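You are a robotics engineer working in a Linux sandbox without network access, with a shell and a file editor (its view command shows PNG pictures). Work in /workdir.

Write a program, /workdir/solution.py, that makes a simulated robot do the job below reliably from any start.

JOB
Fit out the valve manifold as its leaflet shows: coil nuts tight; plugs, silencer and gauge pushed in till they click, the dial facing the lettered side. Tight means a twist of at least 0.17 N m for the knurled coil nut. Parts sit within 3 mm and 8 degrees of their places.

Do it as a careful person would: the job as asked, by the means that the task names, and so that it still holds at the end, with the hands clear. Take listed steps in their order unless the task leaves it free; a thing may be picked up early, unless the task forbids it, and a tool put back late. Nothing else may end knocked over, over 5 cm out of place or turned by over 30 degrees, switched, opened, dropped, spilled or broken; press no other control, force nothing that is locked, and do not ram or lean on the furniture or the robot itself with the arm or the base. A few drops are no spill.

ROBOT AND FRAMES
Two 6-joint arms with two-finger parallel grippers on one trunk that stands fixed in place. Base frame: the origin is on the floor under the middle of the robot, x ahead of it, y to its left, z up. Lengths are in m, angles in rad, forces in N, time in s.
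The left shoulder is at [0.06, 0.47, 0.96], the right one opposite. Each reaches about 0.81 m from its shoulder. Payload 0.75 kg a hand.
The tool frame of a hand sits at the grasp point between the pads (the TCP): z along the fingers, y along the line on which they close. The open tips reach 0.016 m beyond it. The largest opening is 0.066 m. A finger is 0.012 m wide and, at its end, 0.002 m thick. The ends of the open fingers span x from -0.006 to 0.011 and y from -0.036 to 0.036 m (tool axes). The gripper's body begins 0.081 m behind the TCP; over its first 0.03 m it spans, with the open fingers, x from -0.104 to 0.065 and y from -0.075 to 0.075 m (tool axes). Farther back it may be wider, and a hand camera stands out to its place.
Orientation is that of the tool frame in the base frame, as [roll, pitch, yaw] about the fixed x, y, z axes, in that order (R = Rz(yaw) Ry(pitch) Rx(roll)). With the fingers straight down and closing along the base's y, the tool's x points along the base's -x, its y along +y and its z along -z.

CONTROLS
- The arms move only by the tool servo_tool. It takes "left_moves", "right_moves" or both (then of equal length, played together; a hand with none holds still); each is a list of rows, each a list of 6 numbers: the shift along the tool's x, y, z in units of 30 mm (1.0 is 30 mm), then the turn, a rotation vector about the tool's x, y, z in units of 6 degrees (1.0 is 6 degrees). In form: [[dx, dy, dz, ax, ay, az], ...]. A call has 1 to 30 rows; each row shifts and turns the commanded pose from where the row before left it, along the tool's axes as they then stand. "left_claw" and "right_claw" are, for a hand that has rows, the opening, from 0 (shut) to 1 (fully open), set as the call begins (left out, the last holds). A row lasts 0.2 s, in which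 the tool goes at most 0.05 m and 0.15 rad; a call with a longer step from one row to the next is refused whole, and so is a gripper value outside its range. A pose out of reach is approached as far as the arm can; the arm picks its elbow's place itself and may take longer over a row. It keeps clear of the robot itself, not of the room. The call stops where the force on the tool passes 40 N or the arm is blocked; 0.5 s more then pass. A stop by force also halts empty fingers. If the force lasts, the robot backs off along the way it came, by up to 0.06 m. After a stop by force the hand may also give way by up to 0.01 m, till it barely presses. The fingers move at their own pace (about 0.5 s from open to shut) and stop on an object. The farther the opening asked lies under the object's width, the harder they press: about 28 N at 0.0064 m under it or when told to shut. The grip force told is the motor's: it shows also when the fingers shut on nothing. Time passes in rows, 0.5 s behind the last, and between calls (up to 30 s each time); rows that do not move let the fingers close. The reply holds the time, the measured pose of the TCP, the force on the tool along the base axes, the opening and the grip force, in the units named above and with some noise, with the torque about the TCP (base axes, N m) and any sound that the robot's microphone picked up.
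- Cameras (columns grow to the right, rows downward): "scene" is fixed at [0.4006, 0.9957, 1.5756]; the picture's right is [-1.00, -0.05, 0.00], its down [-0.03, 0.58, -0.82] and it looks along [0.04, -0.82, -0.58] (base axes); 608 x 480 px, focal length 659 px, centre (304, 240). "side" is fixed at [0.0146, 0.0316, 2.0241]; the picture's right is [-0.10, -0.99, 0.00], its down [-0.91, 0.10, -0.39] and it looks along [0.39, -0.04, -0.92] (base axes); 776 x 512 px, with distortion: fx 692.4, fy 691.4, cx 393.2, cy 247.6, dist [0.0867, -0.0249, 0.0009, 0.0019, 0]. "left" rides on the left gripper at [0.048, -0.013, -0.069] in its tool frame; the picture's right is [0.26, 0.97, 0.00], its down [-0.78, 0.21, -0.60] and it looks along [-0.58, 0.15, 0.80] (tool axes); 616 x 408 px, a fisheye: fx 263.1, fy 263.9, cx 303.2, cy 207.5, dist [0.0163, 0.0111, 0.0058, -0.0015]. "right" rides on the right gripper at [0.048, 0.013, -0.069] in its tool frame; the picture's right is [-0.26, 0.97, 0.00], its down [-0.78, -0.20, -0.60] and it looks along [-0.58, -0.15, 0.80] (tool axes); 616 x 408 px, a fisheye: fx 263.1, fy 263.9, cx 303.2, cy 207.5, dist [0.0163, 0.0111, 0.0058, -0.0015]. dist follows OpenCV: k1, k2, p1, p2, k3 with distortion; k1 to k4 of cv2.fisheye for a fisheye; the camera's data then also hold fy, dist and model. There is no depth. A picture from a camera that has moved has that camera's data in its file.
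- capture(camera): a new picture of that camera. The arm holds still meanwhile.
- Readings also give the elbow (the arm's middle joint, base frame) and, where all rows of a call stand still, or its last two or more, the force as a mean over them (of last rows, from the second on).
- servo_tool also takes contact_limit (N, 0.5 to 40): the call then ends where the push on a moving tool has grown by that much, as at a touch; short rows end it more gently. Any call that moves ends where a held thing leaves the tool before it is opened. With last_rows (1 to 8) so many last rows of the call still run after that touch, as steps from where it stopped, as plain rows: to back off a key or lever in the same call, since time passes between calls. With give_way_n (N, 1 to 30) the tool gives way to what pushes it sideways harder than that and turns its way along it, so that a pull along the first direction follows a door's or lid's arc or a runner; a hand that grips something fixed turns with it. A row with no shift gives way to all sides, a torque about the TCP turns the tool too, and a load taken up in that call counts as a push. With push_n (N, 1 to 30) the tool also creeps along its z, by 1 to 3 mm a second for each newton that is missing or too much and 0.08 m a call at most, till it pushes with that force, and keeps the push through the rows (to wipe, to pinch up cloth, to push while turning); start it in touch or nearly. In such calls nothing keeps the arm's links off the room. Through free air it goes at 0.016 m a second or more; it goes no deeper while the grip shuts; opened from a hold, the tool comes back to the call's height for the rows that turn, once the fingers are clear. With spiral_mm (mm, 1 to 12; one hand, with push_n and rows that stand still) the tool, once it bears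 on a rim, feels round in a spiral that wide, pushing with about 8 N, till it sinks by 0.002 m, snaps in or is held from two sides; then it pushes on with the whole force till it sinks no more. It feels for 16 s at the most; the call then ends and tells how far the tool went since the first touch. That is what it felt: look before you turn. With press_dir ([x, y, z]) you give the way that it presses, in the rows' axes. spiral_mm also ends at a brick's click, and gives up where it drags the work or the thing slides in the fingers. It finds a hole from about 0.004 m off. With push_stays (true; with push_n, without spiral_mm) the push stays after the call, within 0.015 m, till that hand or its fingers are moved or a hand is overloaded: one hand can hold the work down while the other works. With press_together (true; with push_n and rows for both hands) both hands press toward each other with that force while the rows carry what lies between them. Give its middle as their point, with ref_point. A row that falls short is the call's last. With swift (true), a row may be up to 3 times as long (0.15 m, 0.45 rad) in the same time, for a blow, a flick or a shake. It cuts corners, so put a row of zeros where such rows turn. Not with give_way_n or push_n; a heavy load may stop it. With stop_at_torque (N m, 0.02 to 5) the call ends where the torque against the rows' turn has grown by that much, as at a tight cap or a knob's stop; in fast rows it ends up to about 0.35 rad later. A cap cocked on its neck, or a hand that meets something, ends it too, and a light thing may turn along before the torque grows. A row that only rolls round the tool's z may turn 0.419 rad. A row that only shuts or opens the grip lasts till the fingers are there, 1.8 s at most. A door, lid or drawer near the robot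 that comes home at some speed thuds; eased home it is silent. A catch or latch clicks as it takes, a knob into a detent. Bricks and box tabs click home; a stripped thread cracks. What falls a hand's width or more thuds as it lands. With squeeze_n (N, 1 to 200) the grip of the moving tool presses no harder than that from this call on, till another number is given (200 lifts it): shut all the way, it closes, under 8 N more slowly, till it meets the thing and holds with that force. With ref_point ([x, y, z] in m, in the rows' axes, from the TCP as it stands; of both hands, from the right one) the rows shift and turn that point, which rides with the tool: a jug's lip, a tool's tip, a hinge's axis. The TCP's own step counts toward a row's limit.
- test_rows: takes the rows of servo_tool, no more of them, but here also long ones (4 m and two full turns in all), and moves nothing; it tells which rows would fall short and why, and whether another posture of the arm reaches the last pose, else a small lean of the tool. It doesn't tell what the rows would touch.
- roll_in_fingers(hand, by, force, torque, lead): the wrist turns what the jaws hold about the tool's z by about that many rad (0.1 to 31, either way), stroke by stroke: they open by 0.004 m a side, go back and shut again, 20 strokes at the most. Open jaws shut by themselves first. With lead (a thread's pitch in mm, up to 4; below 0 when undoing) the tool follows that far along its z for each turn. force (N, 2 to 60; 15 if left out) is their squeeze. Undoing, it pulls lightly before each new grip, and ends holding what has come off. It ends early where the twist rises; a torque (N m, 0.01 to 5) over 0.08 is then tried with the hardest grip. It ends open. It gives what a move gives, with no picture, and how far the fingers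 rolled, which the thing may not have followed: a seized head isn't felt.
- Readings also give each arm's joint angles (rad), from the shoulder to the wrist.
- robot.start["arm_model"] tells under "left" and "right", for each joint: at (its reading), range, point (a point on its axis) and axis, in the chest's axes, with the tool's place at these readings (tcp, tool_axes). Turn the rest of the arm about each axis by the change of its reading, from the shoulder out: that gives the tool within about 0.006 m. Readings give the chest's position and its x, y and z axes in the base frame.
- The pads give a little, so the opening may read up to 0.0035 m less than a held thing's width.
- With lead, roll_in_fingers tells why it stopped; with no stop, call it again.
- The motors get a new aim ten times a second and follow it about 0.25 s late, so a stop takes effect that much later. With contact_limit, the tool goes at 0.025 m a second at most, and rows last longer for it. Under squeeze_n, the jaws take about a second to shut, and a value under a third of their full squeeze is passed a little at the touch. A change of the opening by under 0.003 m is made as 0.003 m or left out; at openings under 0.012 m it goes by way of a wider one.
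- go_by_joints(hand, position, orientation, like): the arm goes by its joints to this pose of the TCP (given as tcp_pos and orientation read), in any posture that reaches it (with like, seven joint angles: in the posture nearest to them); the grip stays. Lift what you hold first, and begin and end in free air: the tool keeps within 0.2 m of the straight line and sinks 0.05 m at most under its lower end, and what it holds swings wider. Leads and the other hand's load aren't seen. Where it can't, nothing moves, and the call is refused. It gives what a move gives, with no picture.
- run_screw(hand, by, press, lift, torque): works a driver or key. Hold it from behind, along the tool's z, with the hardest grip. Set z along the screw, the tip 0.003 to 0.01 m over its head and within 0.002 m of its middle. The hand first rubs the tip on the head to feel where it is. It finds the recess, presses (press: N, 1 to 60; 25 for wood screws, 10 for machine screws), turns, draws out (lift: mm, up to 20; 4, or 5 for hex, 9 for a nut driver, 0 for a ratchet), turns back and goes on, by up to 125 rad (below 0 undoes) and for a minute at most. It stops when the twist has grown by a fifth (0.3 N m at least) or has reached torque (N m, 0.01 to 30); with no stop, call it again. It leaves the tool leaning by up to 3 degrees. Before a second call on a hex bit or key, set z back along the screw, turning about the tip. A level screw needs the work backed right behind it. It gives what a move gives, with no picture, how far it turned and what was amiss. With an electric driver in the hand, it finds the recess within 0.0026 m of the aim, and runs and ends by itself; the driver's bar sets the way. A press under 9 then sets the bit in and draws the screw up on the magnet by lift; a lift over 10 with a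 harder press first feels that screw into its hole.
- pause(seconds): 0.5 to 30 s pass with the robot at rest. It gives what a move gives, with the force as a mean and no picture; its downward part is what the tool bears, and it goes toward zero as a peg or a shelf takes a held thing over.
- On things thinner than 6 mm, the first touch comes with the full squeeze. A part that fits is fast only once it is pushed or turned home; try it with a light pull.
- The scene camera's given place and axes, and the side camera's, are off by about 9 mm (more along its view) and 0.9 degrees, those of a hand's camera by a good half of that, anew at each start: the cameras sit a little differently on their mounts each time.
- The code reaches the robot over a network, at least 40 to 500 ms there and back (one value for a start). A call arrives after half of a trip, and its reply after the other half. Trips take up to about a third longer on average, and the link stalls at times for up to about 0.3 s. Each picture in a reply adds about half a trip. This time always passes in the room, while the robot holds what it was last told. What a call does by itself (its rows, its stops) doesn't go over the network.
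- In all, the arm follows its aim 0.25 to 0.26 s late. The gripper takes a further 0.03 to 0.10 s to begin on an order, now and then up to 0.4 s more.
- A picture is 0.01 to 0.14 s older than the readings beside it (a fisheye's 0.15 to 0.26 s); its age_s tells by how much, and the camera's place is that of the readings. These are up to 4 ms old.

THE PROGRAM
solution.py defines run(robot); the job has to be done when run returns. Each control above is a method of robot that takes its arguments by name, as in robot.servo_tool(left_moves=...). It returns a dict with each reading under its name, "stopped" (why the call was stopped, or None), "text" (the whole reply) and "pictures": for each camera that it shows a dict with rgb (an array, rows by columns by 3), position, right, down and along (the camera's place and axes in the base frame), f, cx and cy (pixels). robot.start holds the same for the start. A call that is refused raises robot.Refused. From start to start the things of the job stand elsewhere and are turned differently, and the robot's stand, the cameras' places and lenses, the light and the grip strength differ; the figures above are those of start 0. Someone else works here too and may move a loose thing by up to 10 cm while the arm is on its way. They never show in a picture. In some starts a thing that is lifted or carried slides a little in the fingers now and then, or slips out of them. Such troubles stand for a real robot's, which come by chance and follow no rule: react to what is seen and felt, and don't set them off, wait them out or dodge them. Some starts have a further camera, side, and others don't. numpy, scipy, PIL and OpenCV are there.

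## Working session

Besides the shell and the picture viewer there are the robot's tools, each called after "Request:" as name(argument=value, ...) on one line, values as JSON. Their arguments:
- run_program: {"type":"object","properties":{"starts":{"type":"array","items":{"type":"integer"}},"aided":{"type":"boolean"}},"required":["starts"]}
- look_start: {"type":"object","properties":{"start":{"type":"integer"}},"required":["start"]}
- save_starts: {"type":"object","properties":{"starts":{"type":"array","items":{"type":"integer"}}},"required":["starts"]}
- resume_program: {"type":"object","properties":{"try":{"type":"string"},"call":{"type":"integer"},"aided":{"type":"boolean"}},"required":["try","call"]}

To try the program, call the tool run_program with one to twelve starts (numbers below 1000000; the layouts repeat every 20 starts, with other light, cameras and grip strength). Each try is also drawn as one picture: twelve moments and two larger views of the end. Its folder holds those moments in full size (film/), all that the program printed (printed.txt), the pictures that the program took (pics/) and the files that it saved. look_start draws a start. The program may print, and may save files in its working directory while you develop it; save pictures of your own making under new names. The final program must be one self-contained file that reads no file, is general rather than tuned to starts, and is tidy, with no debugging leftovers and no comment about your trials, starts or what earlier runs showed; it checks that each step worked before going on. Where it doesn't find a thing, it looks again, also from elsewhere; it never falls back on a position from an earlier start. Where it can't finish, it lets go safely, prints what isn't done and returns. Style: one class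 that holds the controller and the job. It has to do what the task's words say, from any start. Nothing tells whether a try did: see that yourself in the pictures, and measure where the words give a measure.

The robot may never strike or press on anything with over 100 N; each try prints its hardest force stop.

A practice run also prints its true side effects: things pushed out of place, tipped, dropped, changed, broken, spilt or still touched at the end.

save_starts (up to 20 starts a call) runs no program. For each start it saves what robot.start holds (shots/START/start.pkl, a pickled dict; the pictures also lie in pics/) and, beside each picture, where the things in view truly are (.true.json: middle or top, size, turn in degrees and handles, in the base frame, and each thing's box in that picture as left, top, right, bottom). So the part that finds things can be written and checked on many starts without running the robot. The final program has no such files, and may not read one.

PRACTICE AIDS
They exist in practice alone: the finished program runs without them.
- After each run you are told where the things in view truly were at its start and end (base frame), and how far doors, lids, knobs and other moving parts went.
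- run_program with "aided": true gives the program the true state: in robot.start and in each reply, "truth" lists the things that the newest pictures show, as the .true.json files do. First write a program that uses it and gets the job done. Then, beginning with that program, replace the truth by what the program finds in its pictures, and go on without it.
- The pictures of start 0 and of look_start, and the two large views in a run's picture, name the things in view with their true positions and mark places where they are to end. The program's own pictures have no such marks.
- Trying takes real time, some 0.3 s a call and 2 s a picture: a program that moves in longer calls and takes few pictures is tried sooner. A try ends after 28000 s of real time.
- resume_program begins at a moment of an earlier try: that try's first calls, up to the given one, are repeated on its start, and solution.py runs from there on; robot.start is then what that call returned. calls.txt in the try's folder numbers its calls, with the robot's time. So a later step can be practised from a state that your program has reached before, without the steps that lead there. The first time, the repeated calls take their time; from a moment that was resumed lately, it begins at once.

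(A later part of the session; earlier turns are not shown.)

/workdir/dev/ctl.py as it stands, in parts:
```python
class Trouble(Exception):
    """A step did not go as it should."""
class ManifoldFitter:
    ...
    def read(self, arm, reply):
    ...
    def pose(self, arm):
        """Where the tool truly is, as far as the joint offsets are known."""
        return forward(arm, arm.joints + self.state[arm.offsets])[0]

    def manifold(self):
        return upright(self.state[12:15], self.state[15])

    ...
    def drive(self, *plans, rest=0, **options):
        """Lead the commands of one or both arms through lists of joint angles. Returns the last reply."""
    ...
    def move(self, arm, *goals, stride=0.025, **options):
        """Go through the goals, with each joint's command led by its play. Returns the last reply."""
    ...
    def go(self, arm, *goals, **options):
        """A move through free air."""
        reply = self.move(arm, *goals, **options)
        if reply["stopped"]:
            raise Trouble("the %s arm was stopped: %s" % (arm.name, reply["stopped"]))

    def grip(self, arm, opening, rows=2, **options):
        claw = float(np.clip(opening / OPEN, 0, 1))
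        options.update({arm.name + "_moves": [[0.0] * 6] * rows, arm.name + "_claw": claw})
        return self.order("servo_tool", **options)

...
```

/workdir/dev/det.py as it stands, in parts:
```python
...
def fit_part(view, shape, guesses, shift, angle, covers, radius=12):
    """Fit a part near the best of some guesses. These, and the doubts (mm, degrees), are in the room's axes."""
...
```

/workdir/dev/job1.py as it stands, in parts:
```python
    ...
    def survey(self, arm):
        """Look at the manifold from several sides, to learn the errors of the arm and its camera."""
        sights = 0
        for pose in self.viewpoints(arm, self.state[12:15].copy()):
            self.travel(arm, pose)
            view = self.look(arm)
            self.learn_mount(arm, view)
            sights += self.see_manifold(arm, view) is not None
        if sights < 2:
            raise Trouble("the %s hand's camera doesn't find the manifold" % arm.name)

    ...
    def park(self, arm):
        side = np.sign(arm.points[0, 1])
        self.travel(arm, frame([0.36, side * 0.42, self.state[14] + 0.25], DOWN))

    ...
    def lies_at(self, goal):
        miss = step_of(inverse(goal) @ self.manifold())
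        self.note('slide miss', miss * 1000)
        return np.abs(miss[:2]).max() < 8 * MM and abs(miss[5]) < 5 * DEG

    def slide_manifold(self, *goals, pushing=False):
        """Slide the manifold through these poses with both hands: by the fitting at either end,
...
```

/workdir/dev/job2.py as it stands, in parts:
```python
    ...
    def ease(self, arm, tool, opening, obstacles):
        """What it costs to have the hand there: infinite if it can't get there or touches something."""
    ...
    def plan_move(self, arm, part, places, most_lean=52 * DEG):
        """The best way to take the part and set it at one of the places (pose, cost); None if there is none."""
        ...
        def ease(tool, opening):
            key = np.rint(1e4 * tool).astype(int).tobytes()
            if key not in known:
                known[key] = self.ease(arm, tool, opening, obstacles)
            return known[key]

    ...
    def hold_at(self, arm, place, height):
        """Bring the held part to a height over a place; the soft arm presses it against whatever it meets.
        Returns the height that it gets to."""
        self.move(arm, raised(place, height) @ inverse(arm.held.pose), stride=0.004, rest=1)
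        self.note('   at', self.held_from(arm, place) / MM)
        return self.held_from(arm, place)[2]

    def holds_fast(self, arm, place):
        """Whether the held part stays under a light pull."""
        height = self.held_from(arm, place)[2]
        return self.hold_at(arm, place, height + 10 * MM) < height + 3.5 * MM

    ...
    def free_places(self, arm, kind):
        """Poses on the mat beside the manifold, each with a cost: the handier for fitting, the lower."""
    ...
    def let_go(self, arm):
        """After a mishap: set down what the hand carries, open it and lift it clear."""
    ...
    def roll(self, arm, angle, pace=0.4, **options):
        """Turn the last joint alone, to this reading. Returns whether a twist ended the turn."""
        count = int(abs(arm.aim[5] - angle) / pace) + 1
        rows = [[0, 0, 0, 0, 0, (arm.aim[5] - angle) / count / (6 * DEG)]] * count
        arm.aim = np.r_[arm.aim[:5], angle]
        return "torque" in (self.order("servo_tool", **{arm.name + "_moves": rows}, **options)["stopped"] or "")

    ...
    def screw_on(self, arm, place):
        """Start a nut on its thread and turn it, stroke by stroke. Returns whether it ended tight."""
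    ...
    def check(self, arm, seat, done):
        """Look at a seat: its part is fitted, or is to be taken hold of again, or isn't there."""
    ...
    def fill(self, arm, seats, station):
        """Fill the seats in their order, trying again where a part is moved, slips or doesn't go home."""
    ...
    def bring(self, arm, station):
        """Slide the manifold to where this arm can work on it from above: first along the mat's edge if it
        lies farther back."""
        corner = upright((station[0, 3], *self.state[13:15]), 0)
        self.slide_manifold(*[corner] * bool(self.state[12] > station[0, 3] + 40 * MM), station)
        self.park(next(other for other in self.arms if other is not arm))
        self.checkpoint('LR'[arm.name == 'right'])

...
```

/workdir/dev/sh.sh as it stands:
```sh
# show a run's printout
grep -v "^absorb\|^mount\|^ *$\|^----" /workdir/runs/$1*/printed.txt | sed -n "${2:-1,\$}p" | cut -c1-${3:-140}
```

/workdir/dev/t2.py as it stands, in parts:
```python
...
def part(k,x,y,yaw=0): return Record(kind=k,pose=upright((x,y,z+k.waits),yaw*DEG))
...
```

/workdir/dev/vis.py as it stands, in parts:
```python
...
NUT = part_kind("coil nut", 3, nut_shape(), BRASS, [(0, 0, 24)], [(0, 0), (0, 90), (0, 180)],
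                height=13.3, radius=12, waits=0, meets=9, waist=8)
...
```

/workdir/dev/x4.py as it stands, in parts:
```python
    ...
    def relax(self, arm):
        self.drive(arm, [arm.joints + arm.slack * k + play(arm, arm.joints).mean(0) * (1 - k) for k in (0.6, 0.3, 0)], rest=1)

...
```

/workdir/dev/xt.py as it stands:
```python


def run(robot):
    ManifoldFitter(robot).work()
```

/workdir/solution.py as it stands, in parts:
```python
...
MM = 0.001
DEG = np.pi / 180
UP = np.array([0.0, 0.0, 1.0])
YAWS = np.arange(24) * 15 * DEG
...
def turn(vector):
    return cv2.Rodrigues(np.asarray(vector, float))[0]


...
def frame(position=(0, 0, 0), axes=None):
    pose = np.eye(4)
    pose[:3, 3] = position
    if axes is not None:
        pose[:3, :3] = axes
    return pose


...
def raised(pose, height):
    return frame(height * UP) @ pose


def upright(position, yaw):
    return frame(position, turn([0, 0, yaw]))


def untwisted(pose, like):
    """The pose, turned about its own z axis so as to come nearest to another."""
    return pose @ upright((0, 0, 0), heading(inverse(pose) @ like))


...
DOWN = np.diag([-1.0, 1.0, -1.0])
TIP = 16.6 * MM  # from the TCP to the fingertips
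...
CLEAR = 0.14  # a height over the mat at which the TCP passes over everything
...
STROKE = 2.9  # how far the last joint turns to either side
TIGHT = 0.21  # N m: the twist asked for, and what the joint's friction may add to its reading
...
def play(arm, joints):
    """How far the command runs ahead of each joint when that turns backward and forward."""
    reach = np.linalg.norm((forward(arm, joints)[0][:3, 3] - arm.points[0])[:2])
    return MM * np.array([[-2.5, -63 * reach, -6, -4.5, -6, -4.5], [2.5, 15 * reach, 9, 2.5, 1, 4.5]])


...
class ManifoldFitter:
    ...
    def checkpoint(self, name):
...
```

```bash
cd /workdir/dev; cat job2.py
```

```text
    # ------------------------------------------------------------ finding the parts

    def missing(self, kind):
        """How many parts of this kind are neither fitted nor known to lie somewhere."""
        return kind.count - sum(thing.kind is kind for thing in self.fitted + self.loose)

    def surface(self, point):
        """The height of what a part would lie on there."""
        x, y, _ = np.abs(apply(inverse(self.manifold()), point)) / MM
        if x < 48 and y < 88:
            return self.state[14] + BLOCK_TOP * MM
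        on_holder = self.holder_spots and np.all((point > np.min(self.holder_spots, 0) - HOLDER_RIM)[:2]
                                                 & (point < np.max(self.holder_spots, 0) + HOLDER_RIM)[:2])
        return self.state[14] + (PLUG.waits if on_holder else 0)

    def spots(self, view, kind, covers, fallen):
        """Where parts of this kind may be, by colour and size: the points on which they would rest."""
        eye, spots = view.pose[:3, 3], []
        middle = kind.radius if fallen else max(kind.height - kind.radius, kind.height / 2)
        for sight in likely_sights(view, kind, self.state[14] + middle + PLUG.waits):
            for level in self.state[14] + np.array([BLOCK_TOP * MM, PLUG.waits, 0] if fallen else [kind.waits]):
                point = eye + sight * (level + middle - eye[2]) / sight[2]
                if self.surface(point) > level - 5 * MM:
                    break
            in_sight = not hidden(covers, np.zeros(3), apply(inverse(view.pose), [point]), 1.0 * MM)[0]
            if in_sight and np.all(np.abs(point - self.home[:3, 3])[:2] < WORK_AREA):
                spots.append(point - middle * UP)
        return spots

    def note_part(self, kind, fit):
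        """Keep a fit that is good and isn't of a known part. Returns whether it was kept."""
        self.note('spot', kind.name, fit.pose[:3, 3] * 1000, tilt(fit.pose) / DEG, fit.support, getattr(fit, 'like', 0), fit.count)
        new = all(np.linalg.norm((fit.pose - part.pose)[:3, 3]) > 12 * MM for part in self.loose)
        if fit.support > 0.7 and new and self.missing(kind) > 0:
            self.loose.append(Record(kind=kind, pose=fit.pose, seat=None))
            return True
        return False

    def spot_standing(self, arm, view, kind):
        """Note the parts of this kind that a picture shows standing as the kit has them."""
        for spot in self.spots(view, kind, self.covers(arm, view), fallen=False)[:6]:
            if self.missing(kind) > 0:
                guesses = [upright(spot, yaw) for yaw in YAWS[:1 if kind.round else None]]
                fit = fit_part(view, kind.shape, guesses, (15, 15, 2), (1, 1, 15), self.covers(arm, view))
                if self.note_part(kind, fit) and kind.tube and not self.taken[kind.name]:
                    self.holder_spots.append(fit.pose[:3, 3])

    def spot_fallen(self, arm, kind, spot):
        """Look closely at a spot for a part of this kind, in any of the ways that it can lie."""
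        obstacles = self.solids() + moved(self.body, self.manifold())
        tools = [frame(spot + (60 * MM + kind.height) * UP + turn([0, 0, yaw]) @ [-0.08 * np.tan(lean), 0, 0],
                       hand_axes(yaw, lean)) for yaw in YAWS[::2] for lean in np.array([0, 20, 35]) * DEG]
        cost, tool = min(((self.ease(arm, tool, OPEN, obstacles), tool) for tool in tools), key=lambda pair: pair[0])
        if np.isfinite(cost):
            self.travel(arm, tool, OPEN)
            view = self.look(arm)
            covers = self.covers(arm, view)
            nearby = [other for other in self.spots(view, kind, covers, fallen=True)
                      if np.linalg.norm(other - spot) < 45 * MM]
            for foot in nearby[:2]:
                guesses = [resting(kind, rest, foot, yaw) for rest in kind.rests
                           for yaw in YAWS[:1 if kind.round and abs(rest[2, 2]) > 0.9 else None]]
                fit = fit_part(view, kind.whole, guesses, (15, 15, 5), (6, 6, 15), covers, radius=20)
                self.note_fit(kind.name, view, kind.whole, inverse(view.pose) @ fit.pose, covers, fit)
                if self.note_part(kind, fit):
                    return

    def find_part(self, arm, kind):
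        """The nearest loose part of this kind. While some are missing, the hand looks over the mat."""
        side, examined = np.sign(arm.points[0, 1]), []
        places = [self.home[:3, 3] + (x, side * y, 0) for x, y in ((0, 0.22), (-0.1, 0.28), (0.08, 0.2), (0, 0.08))]
        places.insert(1, self.state[12:15].copy())
        if self.lost_at is not None:
            places.insert(0, np.r_[self.lost_at[:2], self.state[14]])
        lookouts = [pose for poses in zip(*[self.viewpoints(arm, place) for place in places]) for pose in poses]
        for index, pose in enumerate(lookouts[:14]):
            if self.missing(kind) > 0:
                self.travel(arm, pose, OPEN)
                view = self.look(arm)
                for other in (PLUG, SILENCER, GAUGE) if kind.tube else (COIL, NUT):
                    if other.tube or not self.taken[other.name]:
                        self.spot_standing(arm, view, other)
                if index or self.taken[kind.name]:
                    for spot in self.spots(view, kind, self.covers(arm, view), fallen=True)[:3]:
                        if self.missing(kind) > 0 and sum(np.linalg.norm(spot - s) < 15 * MM for s in examined) < 2:
                            examined.append(spot)
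                            self.spot_fallen(arm, kind, spot)
        self.lost_at = None
        parts = [part for part in self.loose if part.kind is kind]
        if not parts:
            raise Trouble("no %s is to be seen" % kind.name)
        return min(parts, key=lambda part: np.linalg.norm(part.pose[:2, 3] - self.state[12:14]))

    def sight_part(self, arm, part):
        """Look at a loose part from close by. Returns whether it is still there."""
        view, kind = self.look(arm), part.kind
        covers = self.covers(arm, view, part)
        standing = tilt(part.pose) < 4 * DEG
        shape = kind.shape if standing else kind.whole
        fit = fit_part(view, shape, [part.pose], (6, 6, 3), (0.7, 0.7, 6) if standing else (3, 3, 6), covers, radius=24)
        self.note_fit(kind.name, view, shape, inverse(view.pose) @ fit.pose, covers, fit)
        if fit.support > 0.55:
            part.pose = untwisted(fit.pose, part.pose) if kind.round else fit.pose
        return fit.support > 0.55

    def sight_held(self, arm, view):
        """Find how the part sits in the fingers. It may have slid along them, or turned between them."""
        kind, held = arm.held.kind, arm.held
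        from_tool = Record(**{**vars(view), "pose": inverse(arm.mount)})
        guesses = [frame((0, 0, depth * MM)) @ held.pose for depth in (0, 5)]
        fit = fit_part(from_tool, kind.whole, guesses, (3, 0.4, 3), (0.5, 4, 0.5), view.covers, radius=16)
        self.note_fit('held ' + kind.name, view, kind.whole, arm.mount @ fit.pose, view.covers, fit)
        self.note('   held change', step_of(inverse(held.pose) @ fit.pose) / np.repeat([MM, DEG], 3))
        if fit.support > 0.5:
            held.pose = fit.pose

    def sight_seat(self, arm, seat):
        """The pose of the part in a seat, relative to the seat; None if it shows none from any side."""
        kind = seat.kind
        for pose in [None] + list(self.viewpoints(arm, self.state[12:15].copy()))[::-1][:2]:
            if pose is not None:
                self.travel(arm, pose, OPEN)
            view = self.look(arm)
            seen = self.see_manifold(arm, view)
            place = (self.manifold() if seen is None else seen) @ seat.pose
            covers = self.covers(arm, view)
            guesses = [raised(place, share * kind.meets) @ upright((0, 0, 0), yaw) for share in (0, 0.3, 0.8)
                       for yaw in YAWS[:1 if kind.round else None:2]]
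            fit = fit_part(view, kind.shape, guesses, (0.5, 0.5, 5), (1.5, 1.5, 12), covers)
            self.note_fit('seated ' + kind.name, view, kind.shape, inverse(view.pose) @ fit.pose, covers, fit)
            self.note('SEATED', seat.name, step_of(inverse(place) @ fit.pose) / np.repeat([MM, DEG], 3))
            if fit.support > 0.55 and np.linalg.norm((fit.pose - place)[:2, 3]) < 4 * MM:
                return inverse(place) @ fit.pose
        return None

    # ------------------------------------------------------------ taking and carrying a part

    def ease(self, arm, tool, opening, obstacles):
        """What it costs to have the hand there: infinite if it can't get there or touches something."""
        joints = self.joints_for(arm, tool, margin=0.12)
        if joints is None or self.joints_for(arm, raised(tool, self.state[14] + CLEAR - tool[2, 3]), 0.03) is None:
            return np.inf
        hand = moved(hand_shape(opening), tool)
        gap = min(clearance(hand, obstacles, 8 * MM), lowest(hand[-2:], np.eye(4)) - self.state[14])
        cost = abs(joints[5]) + 2 * abs(joints[3]) + 15 * (np.pi - tilt(tool)) + (8 * MM - gap) / MM
        return cost if gap > 1.5 * MM else np.inf

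    def grasps(self, part):
        """The ways to take a part as it lies: its pose, the tool's pose on it, the width, and a rank."""
        kind, standing = part.kind, tilt(part.pose) < 30 * DEG
        floor = lowest(kind.shape, part.pose)
        poses = [part.pose]
        if kind.round and abs(part.pose[2, 2]) > 0.7:
            poses = [part.pose @ upright((0, 0, 0), yaw) for yaw in YAWS]
        elif kind.round:
            level = np.arctan2(part.pose[2, 1], part.pose[2, 0])
            poses = [part.pose @ upright((0, 0, 0), level + yaw) for yaw in (0, np.pi)]
        for pose in poses:
            for rank, (yaw, offset, width) in enumerate(kind.grips):
                for lean in np.arange(-180, 180, 10) * DEG:
                    tool = pose @ frame((offset, 0, kind.waist), hand_axes(yaw, lean)) @ frame((0, 0, 5 * MM - TIP))
                    if tilt(tool) > 135 * DEG and abs(tool[2, 1]) < 0.4:
                        corner = apply(tool, np.array([[-6, 0, 16.6], [11, 0, 16.6]]) * MM)[:, 2].min()
                        tool = raised(tool, max(floor + (3 if standing else 1) * MM - corner, 0))
                        yield Record(pose=pose, grasp=inverse(pose) @ tool, width=width, rank=rank)

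    def plan_move(self, arm, part, places, most_lean=52 * DEG):
        """The best way to take the part and set it at one of the places (pose, cost); None if there is none."""
        obstacles, best, known = self.solids(part) + moved(self.body, self.manifold()), None, {}

        def ease(tool, opening):
            key = np.rint(1e4 * tool).astype(int).tobytes()
            if key not in known:
                known[key] = self.ease(arm, tool, opening, obstacles)
            return known[key]

        for way in sorted(self.grasps(part), key=lambda way: -tilt(way.pose @ way.grasp)):
            least = way.rank + 15 * (np.pi - tilt(way.pose @ way.grasp))
            ends = [(cost + 15 * (np.pi - tilt(place @ way.grasp)), cost, place) for place, cost in places
                    if np.pi - tilt(place @ way.grasp) < most_lean]
            if not ends or best is not None and least + min(end[0] for end in ends) >= best.cost - 0.5:
                continue
            start = way.rank + ease(way.pose @ way.grasp, way.width + 14 * MM)
            for least, cost, place in sorted(ends, key=lambda end: end[0]):
                if start + least < (np.inf if best is None else best.cost - 0.5):
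                    cost += start + ease(place @ way.grasp, way.width + 8 * MM)
                    if cost < (np.inf if best is None else best.cost):
                        best = Record(cost=cost, end=place, **vars(way))
        return best

    def take(self, arm, part, plan):
        """Close the fingers on the part, looking at it twice on the way down."""
        kind, part.pose = part.kind, plan.pose
        tool = part.pose @ plan.grasp
        above = -lowest(kind.shape, frame(axes=DOWN) @ part.pose) - tool[2, 3] + TIP + 8 * MM
        self.travel(arm, raised(tool, above + 10 * MM), plan.width + 14 * MM)
        there = self.sight_part(arm, part)
        if there:
            tool = part.pose @ plan.grasp
            self.go(arm, raised(tool, above), raised(tool, 1.5 * MM), stride=0.005, rest=1)
            there = self.sight_part(arm, part)
            miss = step_of(inverse(part.pose @ plan.grasp) @ self.pose(arm))
            self.note('   pick miss', miss / np.repeat([MM, DEG], 3))
            if there and np.abs(miss[:3]).max() > 6 * MM:
                raise Trouble("the fingers didn't get round the %s" % kind.name)
        self.loose = [other for other in self.loose if other is not part]
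        self.taken[kind.name] += 1
        if there:
            self.grip(arm, 0, rows=4)
        if not there or abs(arm.opening + 1 * MM - plan.width) > 4 * MM:
            self.lost_at = part.pose[:3, 3]
            raise Trouble("the %s isn't where it was" % kind.name)
        pose = inverse(self.pose(arm)) @ part.pose
        pose[1, 3] = inverse(plan.grasp)[1, 3]
        arm.held = Record(kind=kind, pose=pose, width=plan.width, engaged=part.seat is not None, clicked=False)

    def rise(self, arm, height=45 * MM):
        self.go(arm, raised(self.pose(arm), 15 * MM), raised(self.pose(arm), height), stride=0.012)

    def held_from(self, arm, place):
        """How far the held part's foot is from a place."""
        return (self.pose(arm) @ arm.held.pose - place)[:3, 3]

    def hold_at(self, arm, place, height):
        """Bring the held part to a height over a place; the soft arm presses it against whatever it meets.
        Returns the height that it gets to."""
        self.move(arm, raised(place, height) @ inverse(arm.held.pose), stride=0.004, rest=1)
        self.note('   at', self.held_from(arm, place) / MM)
        return self.held_from(arm, place)[2]

    def holds_fast(self, arm, place):
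        """Whether the held part stays under a light pull."""
        height = self.held_from(arm, place)[2]
        return self.hold_at(arm, place, height + 10 * MM) < height + 3.5 * MM

    def release(self, arm):
        """Open the fingers and lift the hand clear."""
        arm.held = None
        self.grip(arm, arm.opening + 16 * MM)
        self.rise(arm)

    def free_places(self, arm, kind):
        """Poses on the mat beside the manifold, each with a cost: the handier for fitting, the lower."""
        side, places = np.sign(arm.points[0, 1]), []
        spots = apply(self.manifold(), [(x, side * y, 0) for y in (0.17, 0.2) for x in (0.01, 0.04)])
        spot = max(spots, key=lambda spot: min([np.linalg.norm((part.pose[:3, 3] - spot)[:2])
                                                for part in self.loose] + [0.07]))
        for rest in kind.rests:
            for yaw in YAWS[::2]:
                pose = resting(kind, rest, spot, yaw)
                lying = abs(pose[2, 2]) < 0.7
                turned = np.arctan2(-pose[1, 2], -pose[0, 2]) - bearing(arm, spot) if lying else yaw
                for spin in YAWS[::6] if kind.round and lying else (0,):
                    places.append((pose @ upright((0, 0, 0), spin), 60 * tilt(pose) + 10 * abs(wrap(turned))))
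        return places

    def put_down(self, arm, place):
        """Carry the held part to a place on the mat and leave it there."""
        self.travel(arm, raised(place, 25 * MM) @ inverse(arm.held.pose))
        self.sight_held(arm, self.look(arm))
        self.hold_at(arm, place, -3 * MM)
        self.lost_at = place[:3, 3]
        self.release(arm)

    def let_go(self, arm):
        """After a mishap: set down what the hand carries, open it and lift it clear."""
        if arm.held is None or arm.held.engaged:
            return self.release(arm)
        self.rise(arm)
        obstacles = self.solids() + moved(self.body, self.manifold())
        options = [(self.ease(arm, pose @ inverse(arm.held.pose), arm.opening, obstacles) + cost, pose)
                   for pose, cost in self.free_places(arm, arm.held.kind)]
        self.put_down(arm, min(options, key=lambda option: option[0])[1])

    # ------------------------------------------------------------ fitting a part

    def line_up(self, arm, turned):
        """Hold the part just over where it first meets the manifold. Returns its place in the room."""
        kind, over = arm.held.kind, 12 * MM
        above = max(kind.meets + 20 * MM, (STEM_TOP + 8) * MM + kind.meets * bool(kind.tube) - turned[2, 3])
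        self.travel(arm, raised(self.manifold() @ turned, above) @ inverse(arm.held.pose))
        for _ in range(6):
            view = self.look(arm)
            self.sight_held(arm, view)
            seen = self.see_manifold(arm, view)
            if seen is None:
                self.sight_manifold(arm)
            else:
                place = upright(apply(seen, turned[:3, 3]), heading(seen @ turned))
                self.note('   line', self.held_from(arm, place) / MM)
            if seen is None or np.linalg.norm(self.held_from(arm, place)[:2]) > 20 * MM:
                self.travel(arm, raised(self.manifold() @ turned, above) @ inverse(arm.held.pose))
                continue
            self.hold_at(arm, place, kind.meets + over)
            if over < 12 * MM and np.linalg.norm(self.held_from(arm, place)[:2]) < 1.5 * MM:
                return place
            over = max(over - 4 * MM, 4 * MM)
        if seen is None or np.linalg.norm(self.held_from(arm, place)[:2]) > 3 * MM:
            raise Trouble("the %s doesn't line up with its seat" % kind.name)
        return place

    def feel_in(self, arm, force, width):
        """Press the held part down and feel round for its hole."""
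        self.order("servo_tool", push_n=force, spiral_mm=width, press_dir=(-self.pose(arm)[2, :3]).tolist(),
                   **{arm.name + "_moves": [[0.0] * 6] * 3})

    def roll(self, arm, angle, pace=0.4, **options):
        """Turn the last joint alone, to this reading. Returns whether a twist ended the turn."""
        count = int(abs(arm.aim[5] - angle) / pace) + 1
        rows = [[0, 0, 0, 0, 0, (arm.aim[5] - angle) / count / (6 * DEG)]] * count
        arm.aim = np.r_[arm.aim[:5], angle]
        return "torque" in (self.order("servo_tool", **{arm.name + "_moves": rows}, **options)["stopped"] or "")

    def slip_on(self, arm, place):
        """Let a coil down over its stem and between the two ribs. Returns whether it got there."""
        if not arm.held.engaged and self.hold_at(arm, place, 22 * MM) > 29 * MM:
            self.feel_in(arm, 8, 4)
        arm.held.engaged = self.held_from(arm, place)[2] < 29 * MM
        return arm.held.engaged and any(self.hold_at(arm, place @ upright((0, 0, 0), swing * DEG), -6 * MM) < 2.2 * MM
                                        for swing in (0, 4, -4))

    def screw_on(self, arm, place):
        """Start a nut on its thread and turn it, stroke by stroke. Returns whether it ended tight."""
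        self.hold_at(arm, place, 2 * MM)
        if arm.joints[5] < 1 - STROKE:
            self.roll(arm, 1.5 - STROKE)
        stopped = self.roll(arm, max(arm.joints[5] - np.pi, -STROKE), stop_at_torque=0.15)
        arm.held.engaged = self.holds_fast(arm, place)
        if not arm.held.engaged:
            return False
        self.hold_at(arm, place, 2 * MM)
        grasp, width, arm.held = arm.held.pose, arm.held.width, None
        middle = place[:3, 3] + (1.5 * MM + grasp[2, 3]) * UP
        for _ in range(16):
            self.grip(arm, width + 14 * MM)
            self.roll(arm, STROKE)
            if np.abs(self.pose(arm)[:3, 3] - middle).max() > 2.5 * MM:
                self.go(arm, untwisted(frame(middle, DOWN), self.pose(arm)), stride=0.004)
            self.drive((arm, [arm.joints + play(arm, arm.joints).mean(0)]), **{arm.name + "_claw": 0.0}, rest=1)
            if arm.opening < width - 4 * MM:
                raise Trouble("the coil nut isn't on its thread")
            if stopped and self.roll(arm, STROKE - 0.7, pace=0.05, stop_at_torque=TIGHT):
                return True
            stopped = self.roll(arm, -STROKE, stop_at_torque=0.15)
        return False

    def push_in(self, arm, place, home):
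        """Feel a tube end into its port and, if it is held as it should be, push it until it clicks."""
        held = arm.held
        if not held.engaged:
            self.feel_in(arm, 12 if home else 5, 3)
            held.engaged = held.clicked or self.held_from(arm, place)[2] < 6 * MM
        for force in held.kind.pushes if held.engaged and home else ():
            if not held.clicked:
                self.feel_in(arm, force, 2)
                self.note('   felt', self.held_from(arm, place) / MM)
        return home and held.engaged and (held.clicked or self.holds_fast(arm, place))

    def fit(self, arm, seat):
        """One attempt to get a part into its seat. Returns whether it was felt to go home."""
        kind = seat.kind
        part = next((part for part in self.loose if part.seat is seat), None) or self.find_part(arm, kind)
        places = [(self.manifold() @ seat.pose @ upright((0, 0, 0), yaw), 0 if kind.round or not yaw else 50)
                  for yaw in YAWS[:None if kind.round or kind.tube and not part.seat else 1]]
        plan = self.plan_move(arm, part, places, 8 * DEG) if kind is NUT else self.plan_move(arm, part, places)
        direct = plan is not None
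        plan = plan or part.seat is None and self.plan_move(arm, part, self.free_places(arm, kind))
        if not plan:
            self.loose = [other for other in self.loose if other is not part]
            self.lost_at = part.pose[:3, 3]
            raise Trouble("the %s lies where the hand can't take it" % kind.name)
        self.note('plan', direct, plan.cost, step_of(plan.grasp), plan.pose[:3, 3])
        turned = inverse(self.manifold()) @ plan.end
        home = tilt(plan.grasp) > 150 * DEG and (kind.round or abs(heading(turned)) < DEG)
        self.take(arm, part, plan)
        if not direct:
            self.rise(arm)
            self.put_down(arm, plan.end)
            return False
        for _ in range(3):
            if arm.held.engaged:
                place = self.manifold() @ turned
                place[:2, 3] += self.held_from(arm, place)[:2]
                if not kind.round:
                    self.hold_at(arm, place, self.held_from(arm, place)[2] + 1 * MM)
            else:
                self.rise(arm)
                seat.approached = True
                place = self.line_up(arm, turned)
            held = arm.held
            done = (self.push_in(arm, place, home) if kind.tube else
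                    self.screw_on(arm, place) if kind is NUT else self.slip_on(arm, place))
            if held.engaged:
                self.release(arm)
                return done
        raise Trouble("the %s doesn't go on" % kind.name)

    def check(self, arm, seat, done):
        """Look at a seat: its part is fitted, or is to be taken hold of again, or isn't there."""
        self.loose = [part for part in self.loose if part.seat is not seat]
        found = self.sight_seat(arm, seat)
        if found is None:
            seat.approached = False
            self.lost_at = apply(self.manifold(), seat.pose[:3, 3]) if self.lost_at is None else self.lost_at
        elif done and found[2, 3] < 2.3 * MM and (seat.kind.round or abs(heading(found)) < 6 * DEG):
            self.fitted.append(seat)
        else:
            self.loose.append(Record(kind=seat.kind, pose=self.manifold() @ seat.pose @ found, seat=seat))

    def fill(self, arm, seats, station):
        """Fill the seats in their order, trying again where a part is moved, slips or doesn't go home."""
        for seat in seats:
            for _ in range(10):
                try:
                    if arm.held is not None or self.shaken:
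                        self.let_go(arm)
                    self.shaken = False
                    if np.linalg.norm((station - self.manifold())[:2, 3]) > 25 * MM:
                        self.bring(arm, station)
                    done = not seat.approached or any(part.seat is seat for part in self.loose)
                    done = done and self.fit(arm, seat)
                    if seat.approached:
                        self.check(arm, seat, done)
                except (Trouble, self.robot.Refused) as trouble:
                    print("%s: %s" % (seat.name, trouble))
                    self.shaken = True
                if any(seat is other for other in self.fitted):
                    break
            else:
                raise Trouble("the %s isn't in place" % seat.name)
            self.checkpoint(seat.name.replace(' ', ''))

    # ------------------------------------------------------------ the job

    def find_work(self):
        """A first sight of the manifold: by the fixed cameras, or else by the hands'."""
        for name in ("scene", "side"):
            if name in self.robot.start["pictures"]:
                view = make_view(self.robot.start["pictures"][name])
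                fit = find_manifold(view, view.pose, self.body)
                if fit is not None:
                    pose = view.pose @ fit.pose
                    self.state[12:] = np.r_[pose[:3, 3], heading(pose)]
                    return
        raise Trouble("the manifold is not to be seen")

    def bring(self, arm, station):
        """Slide the manifold to where this arm can work on it from above: first along the mat's edge if it
        lies farther back."""
        corner = upright((station[0, 3], *self.state[13:15]), 0)
        self.slide_manifold(*[corner] * bool(self.state[12] > station[0, 3] + 40 * MM), station)
        self.park(next(other for other in self.arms if other is not arm))
        self.checkpoint('LR'[arm.name == 'right'])

    def work(self):
        left, right = self.arms
        self.find_work()
        for arm in self.arms:
            self.park(arm)
            self.survey(arm)
            self.park(arm)
        self.home = self.manifold()
        self.checkpoint('a')
        self.fill(left, self.seats[:6], upright((0.405, 0.11, self.state[14]), 0))
        self.fill(right, self.seats[6:], upright((0.425, -0.065, self.state[14]), 0))
        self.slide_manifold(self.home, pushing=True)
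        for arm in self.arms:
            self.park(arm)
```

```bash
cd /workdir/dev; grep -n "CHECKPOINT" ../runs/028*/printed.txt; sh sh.sh 028 '1,$' 150 | awk '/CHECKPOINT coil3/{f=1} f{print} /CHECKPOINT coilnut1/{exit}' | cut -c1-150
```

```text
37:CHECKPOINT a call 20 clock 8580
129:CHECKPOINT L call 55 clock 8699
216:CHECKPOINT coil1 call 99 clock 8824
261:CHECKPOINT coil2 call 124 clock 8902
295:CHECKPOINT coil3 call 140 clock 8952
374:CHECKPOINT coilnut1 call 200 clock 9130
597:CHECKPOINT coilnut2 call 364 clock 9560
CHECKPOINT coil3 call 140 clock 8952
plan True 7.06 [ 0.   -0.    0.02  0.    3.14  0.  ] [0.49 0.13 0.74]
 #141[351] l servo 30 claw=0.58 p [492.1 130.1 863.2] F [ 3 -2  4] w 38.1 g 0 Tz 0.03 
 #142[353] l servo 4 claw=0.58 p [492.1 130.4 792.8] F [ 3 -3  3] w 38.1 g 0 Tz 0.03 
fit051 coil nut sup 0.87 0.75 133 [493.71 127.77 749.19] [  0.46  -0.01 178.56]
 #144[356] l servo 7  p [492.1 129.3 767.4] F [-9  7  4] w 38.1 g 0 Tz 0.08 
fit052 coil nut sup 0.86 0.85 134 [493.65 128.43 748.35] [  0.36  -0.05 178.75]
   pick miss [-1.63 -0.82  0.51  0.28 -0.75 -0.19]
 #146[359] l servo 4 claw=0.00 p [492.4 128.4 767.5] F [-3  2  6] w 22.0 g 33 Tz 0.03 
 #147[361] l servo 5  p [492.9 127.7 810.7] F [ 0  0 -7] w 22.0 g 33 Tz -0.01 
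 #148[367] l servo 28  p [429.9  50.9 872.2] F [ 2 -2  4] w 22.0 g 33 Tz 0.02 
fit053 held coil nut sup 0.9 0.98 92 [428.88  51.95 852.99] [  0.72   0.73 -44.94]
   held change [-0.18 -0.04 -0.16 -0.04  0.95 -0.  ]
fit054 manifold sup 0.84  276 [405.77 106.57 747.58] [0.23 0.27 0.09]
   line [ 0.66  1.66 28.44]
 #150[370] l servo 3  p [429.8  49.2 865.1] F [ 14 -16   0] w 22.0 g 33 Tz -0.03 
   at [ 0.62 -0.18 21.28]
fit055 held coil nut sup 0.95 0.99 93 [428.81  50.1  845.95] [  0.34   0.38 -44.84]
   held change [-0.1  -0.01  0.11 -0.01  0.23 -0.  ]
fit056 manifold sup 0.81  280 [405.93 106.69 747.42] [0.33 0.12 0.13]
   line [ 0.59 -0.19 21.6 ]
 #152[373] l servo 3  p [428.4  50.  859.4] F [ 13 -17  -2] w 22.0 g 33 Tz -0.01 
   at [-0.69  0.56 15.81]
 #153[375] l servo 5  p [428.1  50.5 852.2] F [ 3 -2 17] w 22.0 g 33 Tz 0.05 
   at [-0.93  1.    8.65]
 #154[377] l servo 8 stop_at_torque=0.15 p [427.3  50.7 850.4] F [-1  2 13] w 22.0 g 32 Tz 0.02 
 #155[384] l servo 26  p [428.3  50.2 851.1] F [-12  14  -1] w 22.0 g 33 Tz -0.07 
   at [-0.96  0.9   7.53]
 #156[385] l servo 3  p [428.4  50.1 850.8] F [ 2 -4 16] w 22.0 g 33 Tz -0.07 
   at [-0.69  0.69  7.24]
 #157[386] l servo 2 claw=0.58 p [429.3  49.9 845.8] F [ 2 -2  2] w 38.1 g 0 Tz -0.03 
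 #158[389] l servo 8  p [430.4  52.7 841.2] F [-5  6  1] w 38.1 g 0 Tz 0.04 
 #159[390] l servo 2  p [430.   51.7 840.7] F [-9 15  2] w 37.8 g 0 Tz -0.02 
 #160[391] l servo 2 claw=0.00 p [428.1  50.1 840.8] F [-6 10  0] w 21.7 g 33 Tz -0.01 
 #161[393] l servo 15 stop_at_torque=0.15 p [428.2  50.1 840.5] F [ 8 -9  4] w 21.7 g 33 Tz -0.05 stopped in row 6 (left hand): the torque grew by the
 #162[395] l servo 2 claw=0.58 p [427.9  50.3 840.7] F [-5  7 -1] w 37.8 g 0 Tz -0.05 
 #163[397] l servo 4  p [428.2  50.6 840.7] F [0 1 0] w 37.8 g 0 Tz 0.02 
 #164[398] l servo 2  p [428.1  50.8 846.6] F [ 0  0 -6] w 37.8 g 0 Tz -0.02 
 #165[399] l servo 2 claw=0.00 p [428.4  50.1 848.1] F [ 10 -11   0] w 23.8 g 33 Tz 0.00 
 #166[403] l servo 15 stop_at_torque=0.21 p [428.  50. 848.] F [1 0 0] w 23.8 g 33 Tz 0.04 
 #167[406] l servo 13 stop_at_torque=0.15 p [428.6  50.3 847.4] F [-3  3 -3] w 23.4 g 33 Tz 0.02 
 #168[408] l servo 2 claw=0.58 p [428.4  50.6 847.6] F [-5  5 -2] w 37.4 g 0 Tz 0.00 
 #169[412] l servo 15  p [428.5  50.8 848.4] F [-3  4 -2] w 37.4 g 0 Tz -0.03 
 #170[413] l servo 1  p [428.9  48.6 848.5] F [-8 10  0] w 37.4 g 0 Tz 0.00 
 #171[414] l servo 2 claw=0.00 p [429.1  48.7 847.6] F [ 13 -14   4] w 23.1 g 33 Tz -0.05 
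 #172[418] l servo 15 stop_at_torque=0.15 p [428.8  50.  846.7] F [ 2 -1  0] w 22.4 g 33 Tz 0.06 
 #173[420] l servo 2 claw=0.58 p [428.9  50.  846.9] F [-2  1 -2] w 38.1 g 0 Tz -0.02 
 #174[424] l servo 15  p [427.6  50.1 845.8] F [ 0  1 -2] w 38.1 g 0 Tz 0.02 
 #175[425] l servo 2 claw=0.00 p [428.1  50.5 845.9] F [ 11 -13   3] w 23.4 g 33 Tz 0.01 
 #176[429] l servo 15 stop_at_torque=0.15 p [429.   49.8 845.4] F [-3  3 -2] w 22.0 g 33 Tz 0.07 
 #177[430] l servo 2 claw=0.58 p [427.8  50.9 845.5] F [-4  3 -2] w 38.1 g 0 Tz 0.00 
 #178[434] l servo 15  p [427.3  51.  844.7] F [-2  2 -2] w 38.1 g 0 Tz -0.03 
 #179[435] l servo 2 claw=0.00 p [427.6  51.2 844.9] F [ 3 -1  0] w 23.8 g 33 Tz -0.04 
 #180[439] l servo 15 stop_at_torque=0.15 p [428.8  49.7 844.6] F [ 11 -12   0] w 22.0 g 33 Tz 0.04 
 #181[441] l servo 2 claw=0.58 p [427.7  51.4 844. ] F [ 7 -8 -1] w 38.1 g 0 Tz -0.03 
 #182[445] l servo 15  p [426.7  51.3 845.1] F [ 8 -8  0] w 38.1 g 0 Tz -0.01 
 #183[446] l servo 2 claw=0.00 p [427.   51.9 845. ] F [-4  5 -1] w 23.8 g 33 Tz -0.04 
 #184[450] l servo 15 stop_at_torque=0.15 p [427.6  50.5 845.3] F [  9 -10   0] w 22.0 g 33 Tz 0.01 
 #185[452] l servo 2 claw=0.58 p [427.3  51.4 844.8] F [ 8 -8 -1] w 38.1 g 0 Tz 0.02 
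 #186[456] l servo 15  p [425.7  52.6 843.9] F [ 8 -8 -1] w 38.1 g 0 Tz 0.00 
 #187[457] l servo 1  p [426.4  52.7 846.2] F [-6  6  1] w 38.1 g 0 Tz 0.01 
 #188[458] l servo 2 claw=0.00 p [426.6  52.6 846.2] F [ 7 -8  2] w 23.8 g 33 Tz -0.08 
 #189[462] l servo 15 stop_at_torque=0.15 p [426.9  50.8 846.1] F [-6  7  0] w 22.0 g 32 Tz 0.01 
 #190[463] l servo 2 claw=0.58 p [427.2  51.2 846.2] F [-5  5 -2] w 38.1 g 0 Tz -0.03 
 #191[467] l servo 15  p [426.8  51.1 846.4] F [-2  2 -2] w 38.1 g 0 Tz -0.02 
 #192[468] l servo 2 claw=0.00 p [426.9  51.2 846.5] F [-8  8  0] w 23.8 g 33 Tz -0.05 
 #193[472] l servo 15 stop_at_torque=0.15 p [426.8  52.4 846.2] F [-8 10  0] w 22.0 g 33 Tz -0.31 stopped in row 11 (left hand): the torque grew by th
 #194[473] l servo 2 claw=0.58 p [427.3  51.5 845.4] F [ 6 -7  1] w 38.1 g 0 Tz -0.01 
 #195[476] l servo 9  p [427.   51.7 845.4] F [-2  2 -1] w 38.1 g 0 Tz 0.00 
 #196[477] l servo 2 claw=0.00 p [426.8  51.7 845.5] F [-3  4 -1] w 23.1 g 34 Tz -0.09 
 #197[479] l servo 15 stop_at_torque=0.21 p [427.1  51.6 845.5] F [-8  8  0] w 22.0 g 32 Tz -0.12 stopped in row 6 (left hand): the torque grew by the
 #198[481] l servo 2 claw=0.58 p [426.8  51.9 845.7] F [-6  8 -2] w 38.1 g 0 Tz -0.06 
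 #199[483] l servo 5  p [427.2  52.5 893.6] F [ 0  0 -5] w 38.1 g 0 Tz -0.02 
fit057 manifold sup 0.79  538 [405.35 107.87 746.52] [-0.09  0.01  0.15]
fit058 seated coil nut sup 0.86 0.94 134 [427.66  51.68 824.66] [0.82 0.39 1.91]
SEATED coil nut 1 [ 0.25 -0.46  0.71  0.9   0.38  1.76]
CHECKPOINT coilnut1 call 200 clock 9130
```

```bash
cd /workdir/dev; cp job1.py job2.py ctl.py vis.py det.py old/ 2>/dev/null; python3 - <<'EOF'
import re
s=open('job2.py').read()
def rep(a,b,cnt=1):
    global s
    assert s.count(a)==cnt,(a,s.count(a))
    s=s.replace(a,b)
# 1. keep twist
rep('''        Returns the height that it gets to."""
        self.move(arm, raised(place, height)''','''        Returns the height that it gets to."""
        if arm.held.kind.round:
            place = untwisted(place, self.pose(arm) @ arm.held.pose)
        self.move(arm, raised(place, height)''')
# 2. screw_on
a=s.index('    def screw_on'); b=s.index('    def push_in')
s=s[:a]+'''    def screw_on(self, arm, place):
        """Start a nut on its thread and turn it, stroke by stroke. Returns whether it ended tight."""
        if self.hold_at(arm, place, 2 * MM) > NUT.meets + 5 * MM:
            raise Trouble("something is in the coil nut's way")
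        if arm.joints[5] < 1 - STROKE:
            self.roll(arm, 1.5 - STROKE)
        stopped = self.roll(arm, max(arm.joints[5] - np.pi, -STROKE), stop_at_torque=0.15)
        arm.held.engaged = self.holds_fast(arm, place)
        if not arm.held.engaged:
            return False
        self.relax(arm)
        width, arm.held = arm.held.width, None
        middle = place[:3, 3] + (NUT.waist + TIP - 2.5 * MM) * UP
        for _ in range(16):
            self.grip(arm, width + 14 * MM)
            self.roll(arm, STROKE)
            for _ in range(3):
                if np.any(np.abs(self.pose(arm)[:3, 3] - middle) > np.array([3.5, 3.5, 2.2]) * MM):
                    self.go(arm, untwisted(frame(middle, DOWN), self.pose(arm)), stride=0.004, rest=1)
            self.relax(arm, **{arm.name + "_claw": 0.0})
            if arm.opening < width - 4 * MM:
                raise Trouble("the coil nut isn't on its thread")
            if stopped and self.roll(arm, STROKE - 0.7, pace=0.05, stop_at_torque=TIGHT):
                return True
            stopped = self.roll(arm, -STROKE, stop_at_torque=0.15)
        return False

'''+s[b:]
# 5. blocked descent
rep('''            self.hold_at(arm, place, kind.meets + over)
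''','''            if self.hold_at(arm, place, kind.meets + over) > kind.meets + over + 7 * MM:
                raise Trouble("something is in the %s's way" % kind.name)
''')
rep('''            fit = fit_part(view, kind.shape, guesses, (0.5, 0.5, 5), (1.5, 1.5, 12), covers)
''','''            fit = fit_part(view, kind.shape, guesses, (0.5, 0.5, 5), (1.5, 1.5, 12), covers)
            if fit.support < 0.55 and kind.round:
                guesses = [raised(place, kind.meets) @ frame(axes=turn(turn([0, 0, yaw]) @ [lean * DEG, 0, 0]))
                           for yaw in YAWS[::3] for lean in (12, 25)]
                fit = fit_part(view, kind.shape, guesses, (2, 2, 4), (8, 8, 1), covers)
''')
# tighter opening
rep('''    def plan_move(self, arm, part, places, most_lean=52 * DEG):
        """The best way to take the part and set it at one of the places (pose, cost); None if there is none."""''',
'''    def plan_move(self, arm, part, places, spare, most_lean=52 * DEG):
        """The best way to take the part, with so much spare room between the fingers, and to set it at one of
        the places (pose, cost); None if there is none."""''')
rep('''ease(way.pose @ way.grasp, way.width + 14 * MM)''','''ease(way.pose @ way.grasp, way.width + spare)''')
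rep('''best = Record(cost=cost, end=place, **vars(way))''','''best = Record(cost=cost, end=place, opening=way.width + spare, **vars(way))''')
rep('''raised(tool, above + 10 * MM), plan.width + 14 * MM)''','''raised(tool, above + 10 * MM), plan.opening)''')
rep('''        plan = self.plan_move(arm, part, places, 8 * DEG) if kind is NUT else self.plan_move(arm, part, places)
        direct = plan is not None
        plan = plan or part.seat is None and self.plan_move(arm, part, self.free_places(arm, kind))
        if not plan:
''','''        for spare in (14 * MM, 6 * MM):
            plan = self.plan_move(arm, part, places, spare, (8 if kind is NUT else 52) * DEG)
            direct = plan is not None
            plan = plan or part.seat is None and self.plan_move(arm, part, self.free_places(arm, kind), spare)
            if plan:
                break
        else:
''')
rep('''                    if arm.held is not None or self.shaken:
                        self.let_go(arm)
                    self.shaken = False
''','''                    self.recover()
''')
rep('''    # ------------------------------------------------------------ fitting a part
''','''    def recover(self):
        """Empty and lift the hands that a mishap has left among the things."""
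        for arm in self.arms if self.shaken else ():
            if arm.held is not None or self.pose(arm)[2, 3] < self.state[14] + CLEAR - 10 * MM:
                self.let_go(arm)
        self.shaken = False

    def persist(self, name, step, *arguments, tries=3):
        """Take a step, and take it again where it goes wrong or reports that it isn't finished."""
        for _ in range(tries):
            try:
                self.recover()
                if step(*arguments) is not False:
                    return
            except (Trouble, self.robot.Refused) as trouble:
                print("%s: %s" % (name, trouble))
                self.shaken = True
        raise Trouble("%s doesn't succeed" % name)

    # ------------------------------------------------------------ fitting a part
''')
a=s.index('    def fill(self'); b=s.index('    # ------------------------------------------------------------ the job')
s=s[:a]+'''    def fill(self, arm, seat, station):
        """One round of work on a seat. Returns whether its part is fitted."""
        if np.linalg.norm((station - self.manifold())[:2, 3]) > 25 * MM:
            self.bring(arm, station)
        unchecked = seat.approached and not any(part.seat is seat for part in self.loose)
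        done = not unchecked and self.fit(arm, seat)
        if seat.approached:
            self.check(arm, seat, done)
        return any(seat is other for other in self.fitted)

'''+s[b:]
a=s.index('    def work(self')
s=s[:a]+'''    def fit_out(self):
        self.persist("finding the manifold", self.find_work)
        for arm in self.arms:
            self.persist("surveying", self.survey, arm)
        self.home = self.manifold()
        self.checkpoint('a')
        self.fit_all()

    def fit_all(self):
        for seat in self.seats[len(self.fitted):]:
            arm, station = (self.arms[1], (0.425, -0.065)) if seat.kind.tube else (self.arms[0], (0.405, 0.11))
            self.persist("fitting the " + seat.name, self.fill, arm, seat, upright(station + (self.state[14],), 0), tries=12)
            self.checkpoint(seat.name.replace(' ', ''))

    def put_back(self):
        if self.home is not None and not self.lies_at(self.home):
            self.slide_manifold(self.home, pushing=True)

    def stand_clear(self):
        for arm in self.arms:
            self.park(arm)

    def work(self, first=None):
        """Do the job, put the manifold back, and say what is left undone."""
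        for step in (first or self.fit_out, lambda: self.persist("putting the manifold back", self.put_back),
                     lambda: self.persist("clearing the hands", self.stand_clear)):
            try:
                step()
            except Trouble as trouble:
                print("Given up: %s" % trouble)
        for seat in self.seats[len(self.fitted):]:
            print("Not done: %s" % seat.name)
'''
open('job2.py','w').write(s)
s=open('job1.py').read()
rep('''        sights = 0
''','''        sights = 0
        self.park(arm)
''')
rep('''        if sights < 2:
''','''        self.park(arm)
        if sights < 2:
''')
open('job1.py','w').write(s)
s=open('ctl.py').read()
rep('''    def grip(self''','''    def relax(self, arm, **options):
        """Put each joint's command in the middle of its play, so that the hand presses on nothing."""
        self.drive((arm, [arm.joints + play(arm, arm.joints).mean(0)]), rest=1, **options)

    def grip(self''')
open('ctl.py','w').write(s)
EOF
sh mk.sh job1.py job2.py xt.py; python3 -c "import ast;ast.parse(open('/workdir/solution.py').read())"
```

```text
(no output)
```

Request:
run_program(starts=[31])

```text
start 31: the program ran to its end; ended at 1368 s after 577 calls; force stops 7, the hardest at 40 N; side effects: none; picture: runs/029_start31/film.png
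truly, at the start (base frame, m): solenoid coil middle [0.572, 0.267, 0.766], turned -20.0 degrees; solenoid coil middle [0.577, 0.193, 0.766], turned -98.0 degrees; solenoid coil middle [0.571, 0.121, 0.766], turned -170.0 degrees; knurled coil nut middle [0.49, 0.26, 0.755], turned -90.0 degrees; knurled coil nut middle [0.49, 0.194, 0.755], turned -90.0 degrees; knurled coil nut middle [0.49, 0.128, 0.755], turned -90.0 degrees; pressure gauge middle [0.59, -0.21, 0.787], turned -90.0 degrees; blanking plug middle [0.52, -0.21, 0.772], turned -90.0 degrees; blanking plug middle [0.52, -0.29, 0.772], turned -90.0 degrees; bronze silencer middle [0.59, -0.29, 0.78], turned -90.0 degrees; valve kit board middle [0.52, -0.03, 0.754], turned -90.0 degrees; valve manifold middle [0.55, -0.03, 0.79], turned -90.0 degrees; fixed jaw middle [0.61, 0.898, 0.751], turned -92.0 degrees; fixed jaw middle [0.61, 0.542, 0.751], turned 92.0 degrees
truly, at the end (base frame, m): solenoid coil middle [0.567, 0.013, 0.806], turned -98.0 degrees; solenoid coil middle [0.56, -0.043, 0.806], turned -98.0 degrees; solenoid coil middle [0.553, -0.098, 0.806], turned -97.0 degrees; knurled coil nut middle [0.553, -0.042, 0.832], turned -115.0 degrees; knurled coil nut middle [0.56, 0.014, 0.832], turned -124.0 degrees; knurled coil nut middle [0.546, -0.097, 0.832], turned 13.0 degrees; pressure gauge middle [0.51, 0.03, 0.82], turned -97.0 degrees; blanking plug middle [0.504, -0.017, 0.806], turned -70.0 degrees; blanking plug middle [0.498, -0.059, 0.806], turned -86.0 degrees; bronze silencer middle [0.493, -0.101, 0.813], turned -79.0 degrees; sliding jaw middle [0.61, 0.478, 0.751], turned 92.0 degrees; fixed jaw middle [0.61, 0.542, 0.751], turned 92.0 degrees; clamping knob middle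 [0.697, 0.458, 0.758], turned -90.0 degrees; aluminium billet middle [0.701, 0.54, 0.757], turned 2.0 degrees
 0.05  stops so far: 7, the hardest at 40 N
 #575[1360] r servo 5  p [ 458.2 -138.   873. ] F [ 0 -1 -6] w 40.3 g 0 Tz -0.06  stops so far: 7, the hardest at 40 N
 #576[1364] l servo 17  p [359.5 419.9 996.3] F [ 1 -1 -6] w 39.6 g 0 Tz -0.01  stops so far: 7, the hardest at 40 N
 #577[1368] r servo 15  p [ 359.6 -418.6  998.9] F [ 1  0 -6] w 40.3 g 0 Tz 0.03  stops so far: 7, the hardest at 40 N
------------------------------------------------------------------------------------------------------------------------------------------------------------------------------------------------------------------------------------------------------------------------------------------------------------------------------------------------------------------------------------------------------------------------------------------------------------------------------------------------------------------------------------------------------------------------------------------------------------------------------------------------------------------------------------------------------------------------------------------------------------------------------------------------------------------------------------------------------------------------------------------------------------------------------------------------------------------------------------------------------------------------------------------------------------------------------------------------------------------------------------------------------------------------------------------------------------------------------------------------------------------------------------------------------------------------------------------------------------------------------------------------------------------------------------------------------------------------------------------------------------------------------------------------------------------------------------------------------------------------------------------------------------------------------------------------------------------------------------------------------------------------------------------------------------------------------------------------------------------------------------------------------------------------------------------------------------------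------------------------------------------------------------------------------------------------------------------------------------------------------------------------------------------------------------------
```

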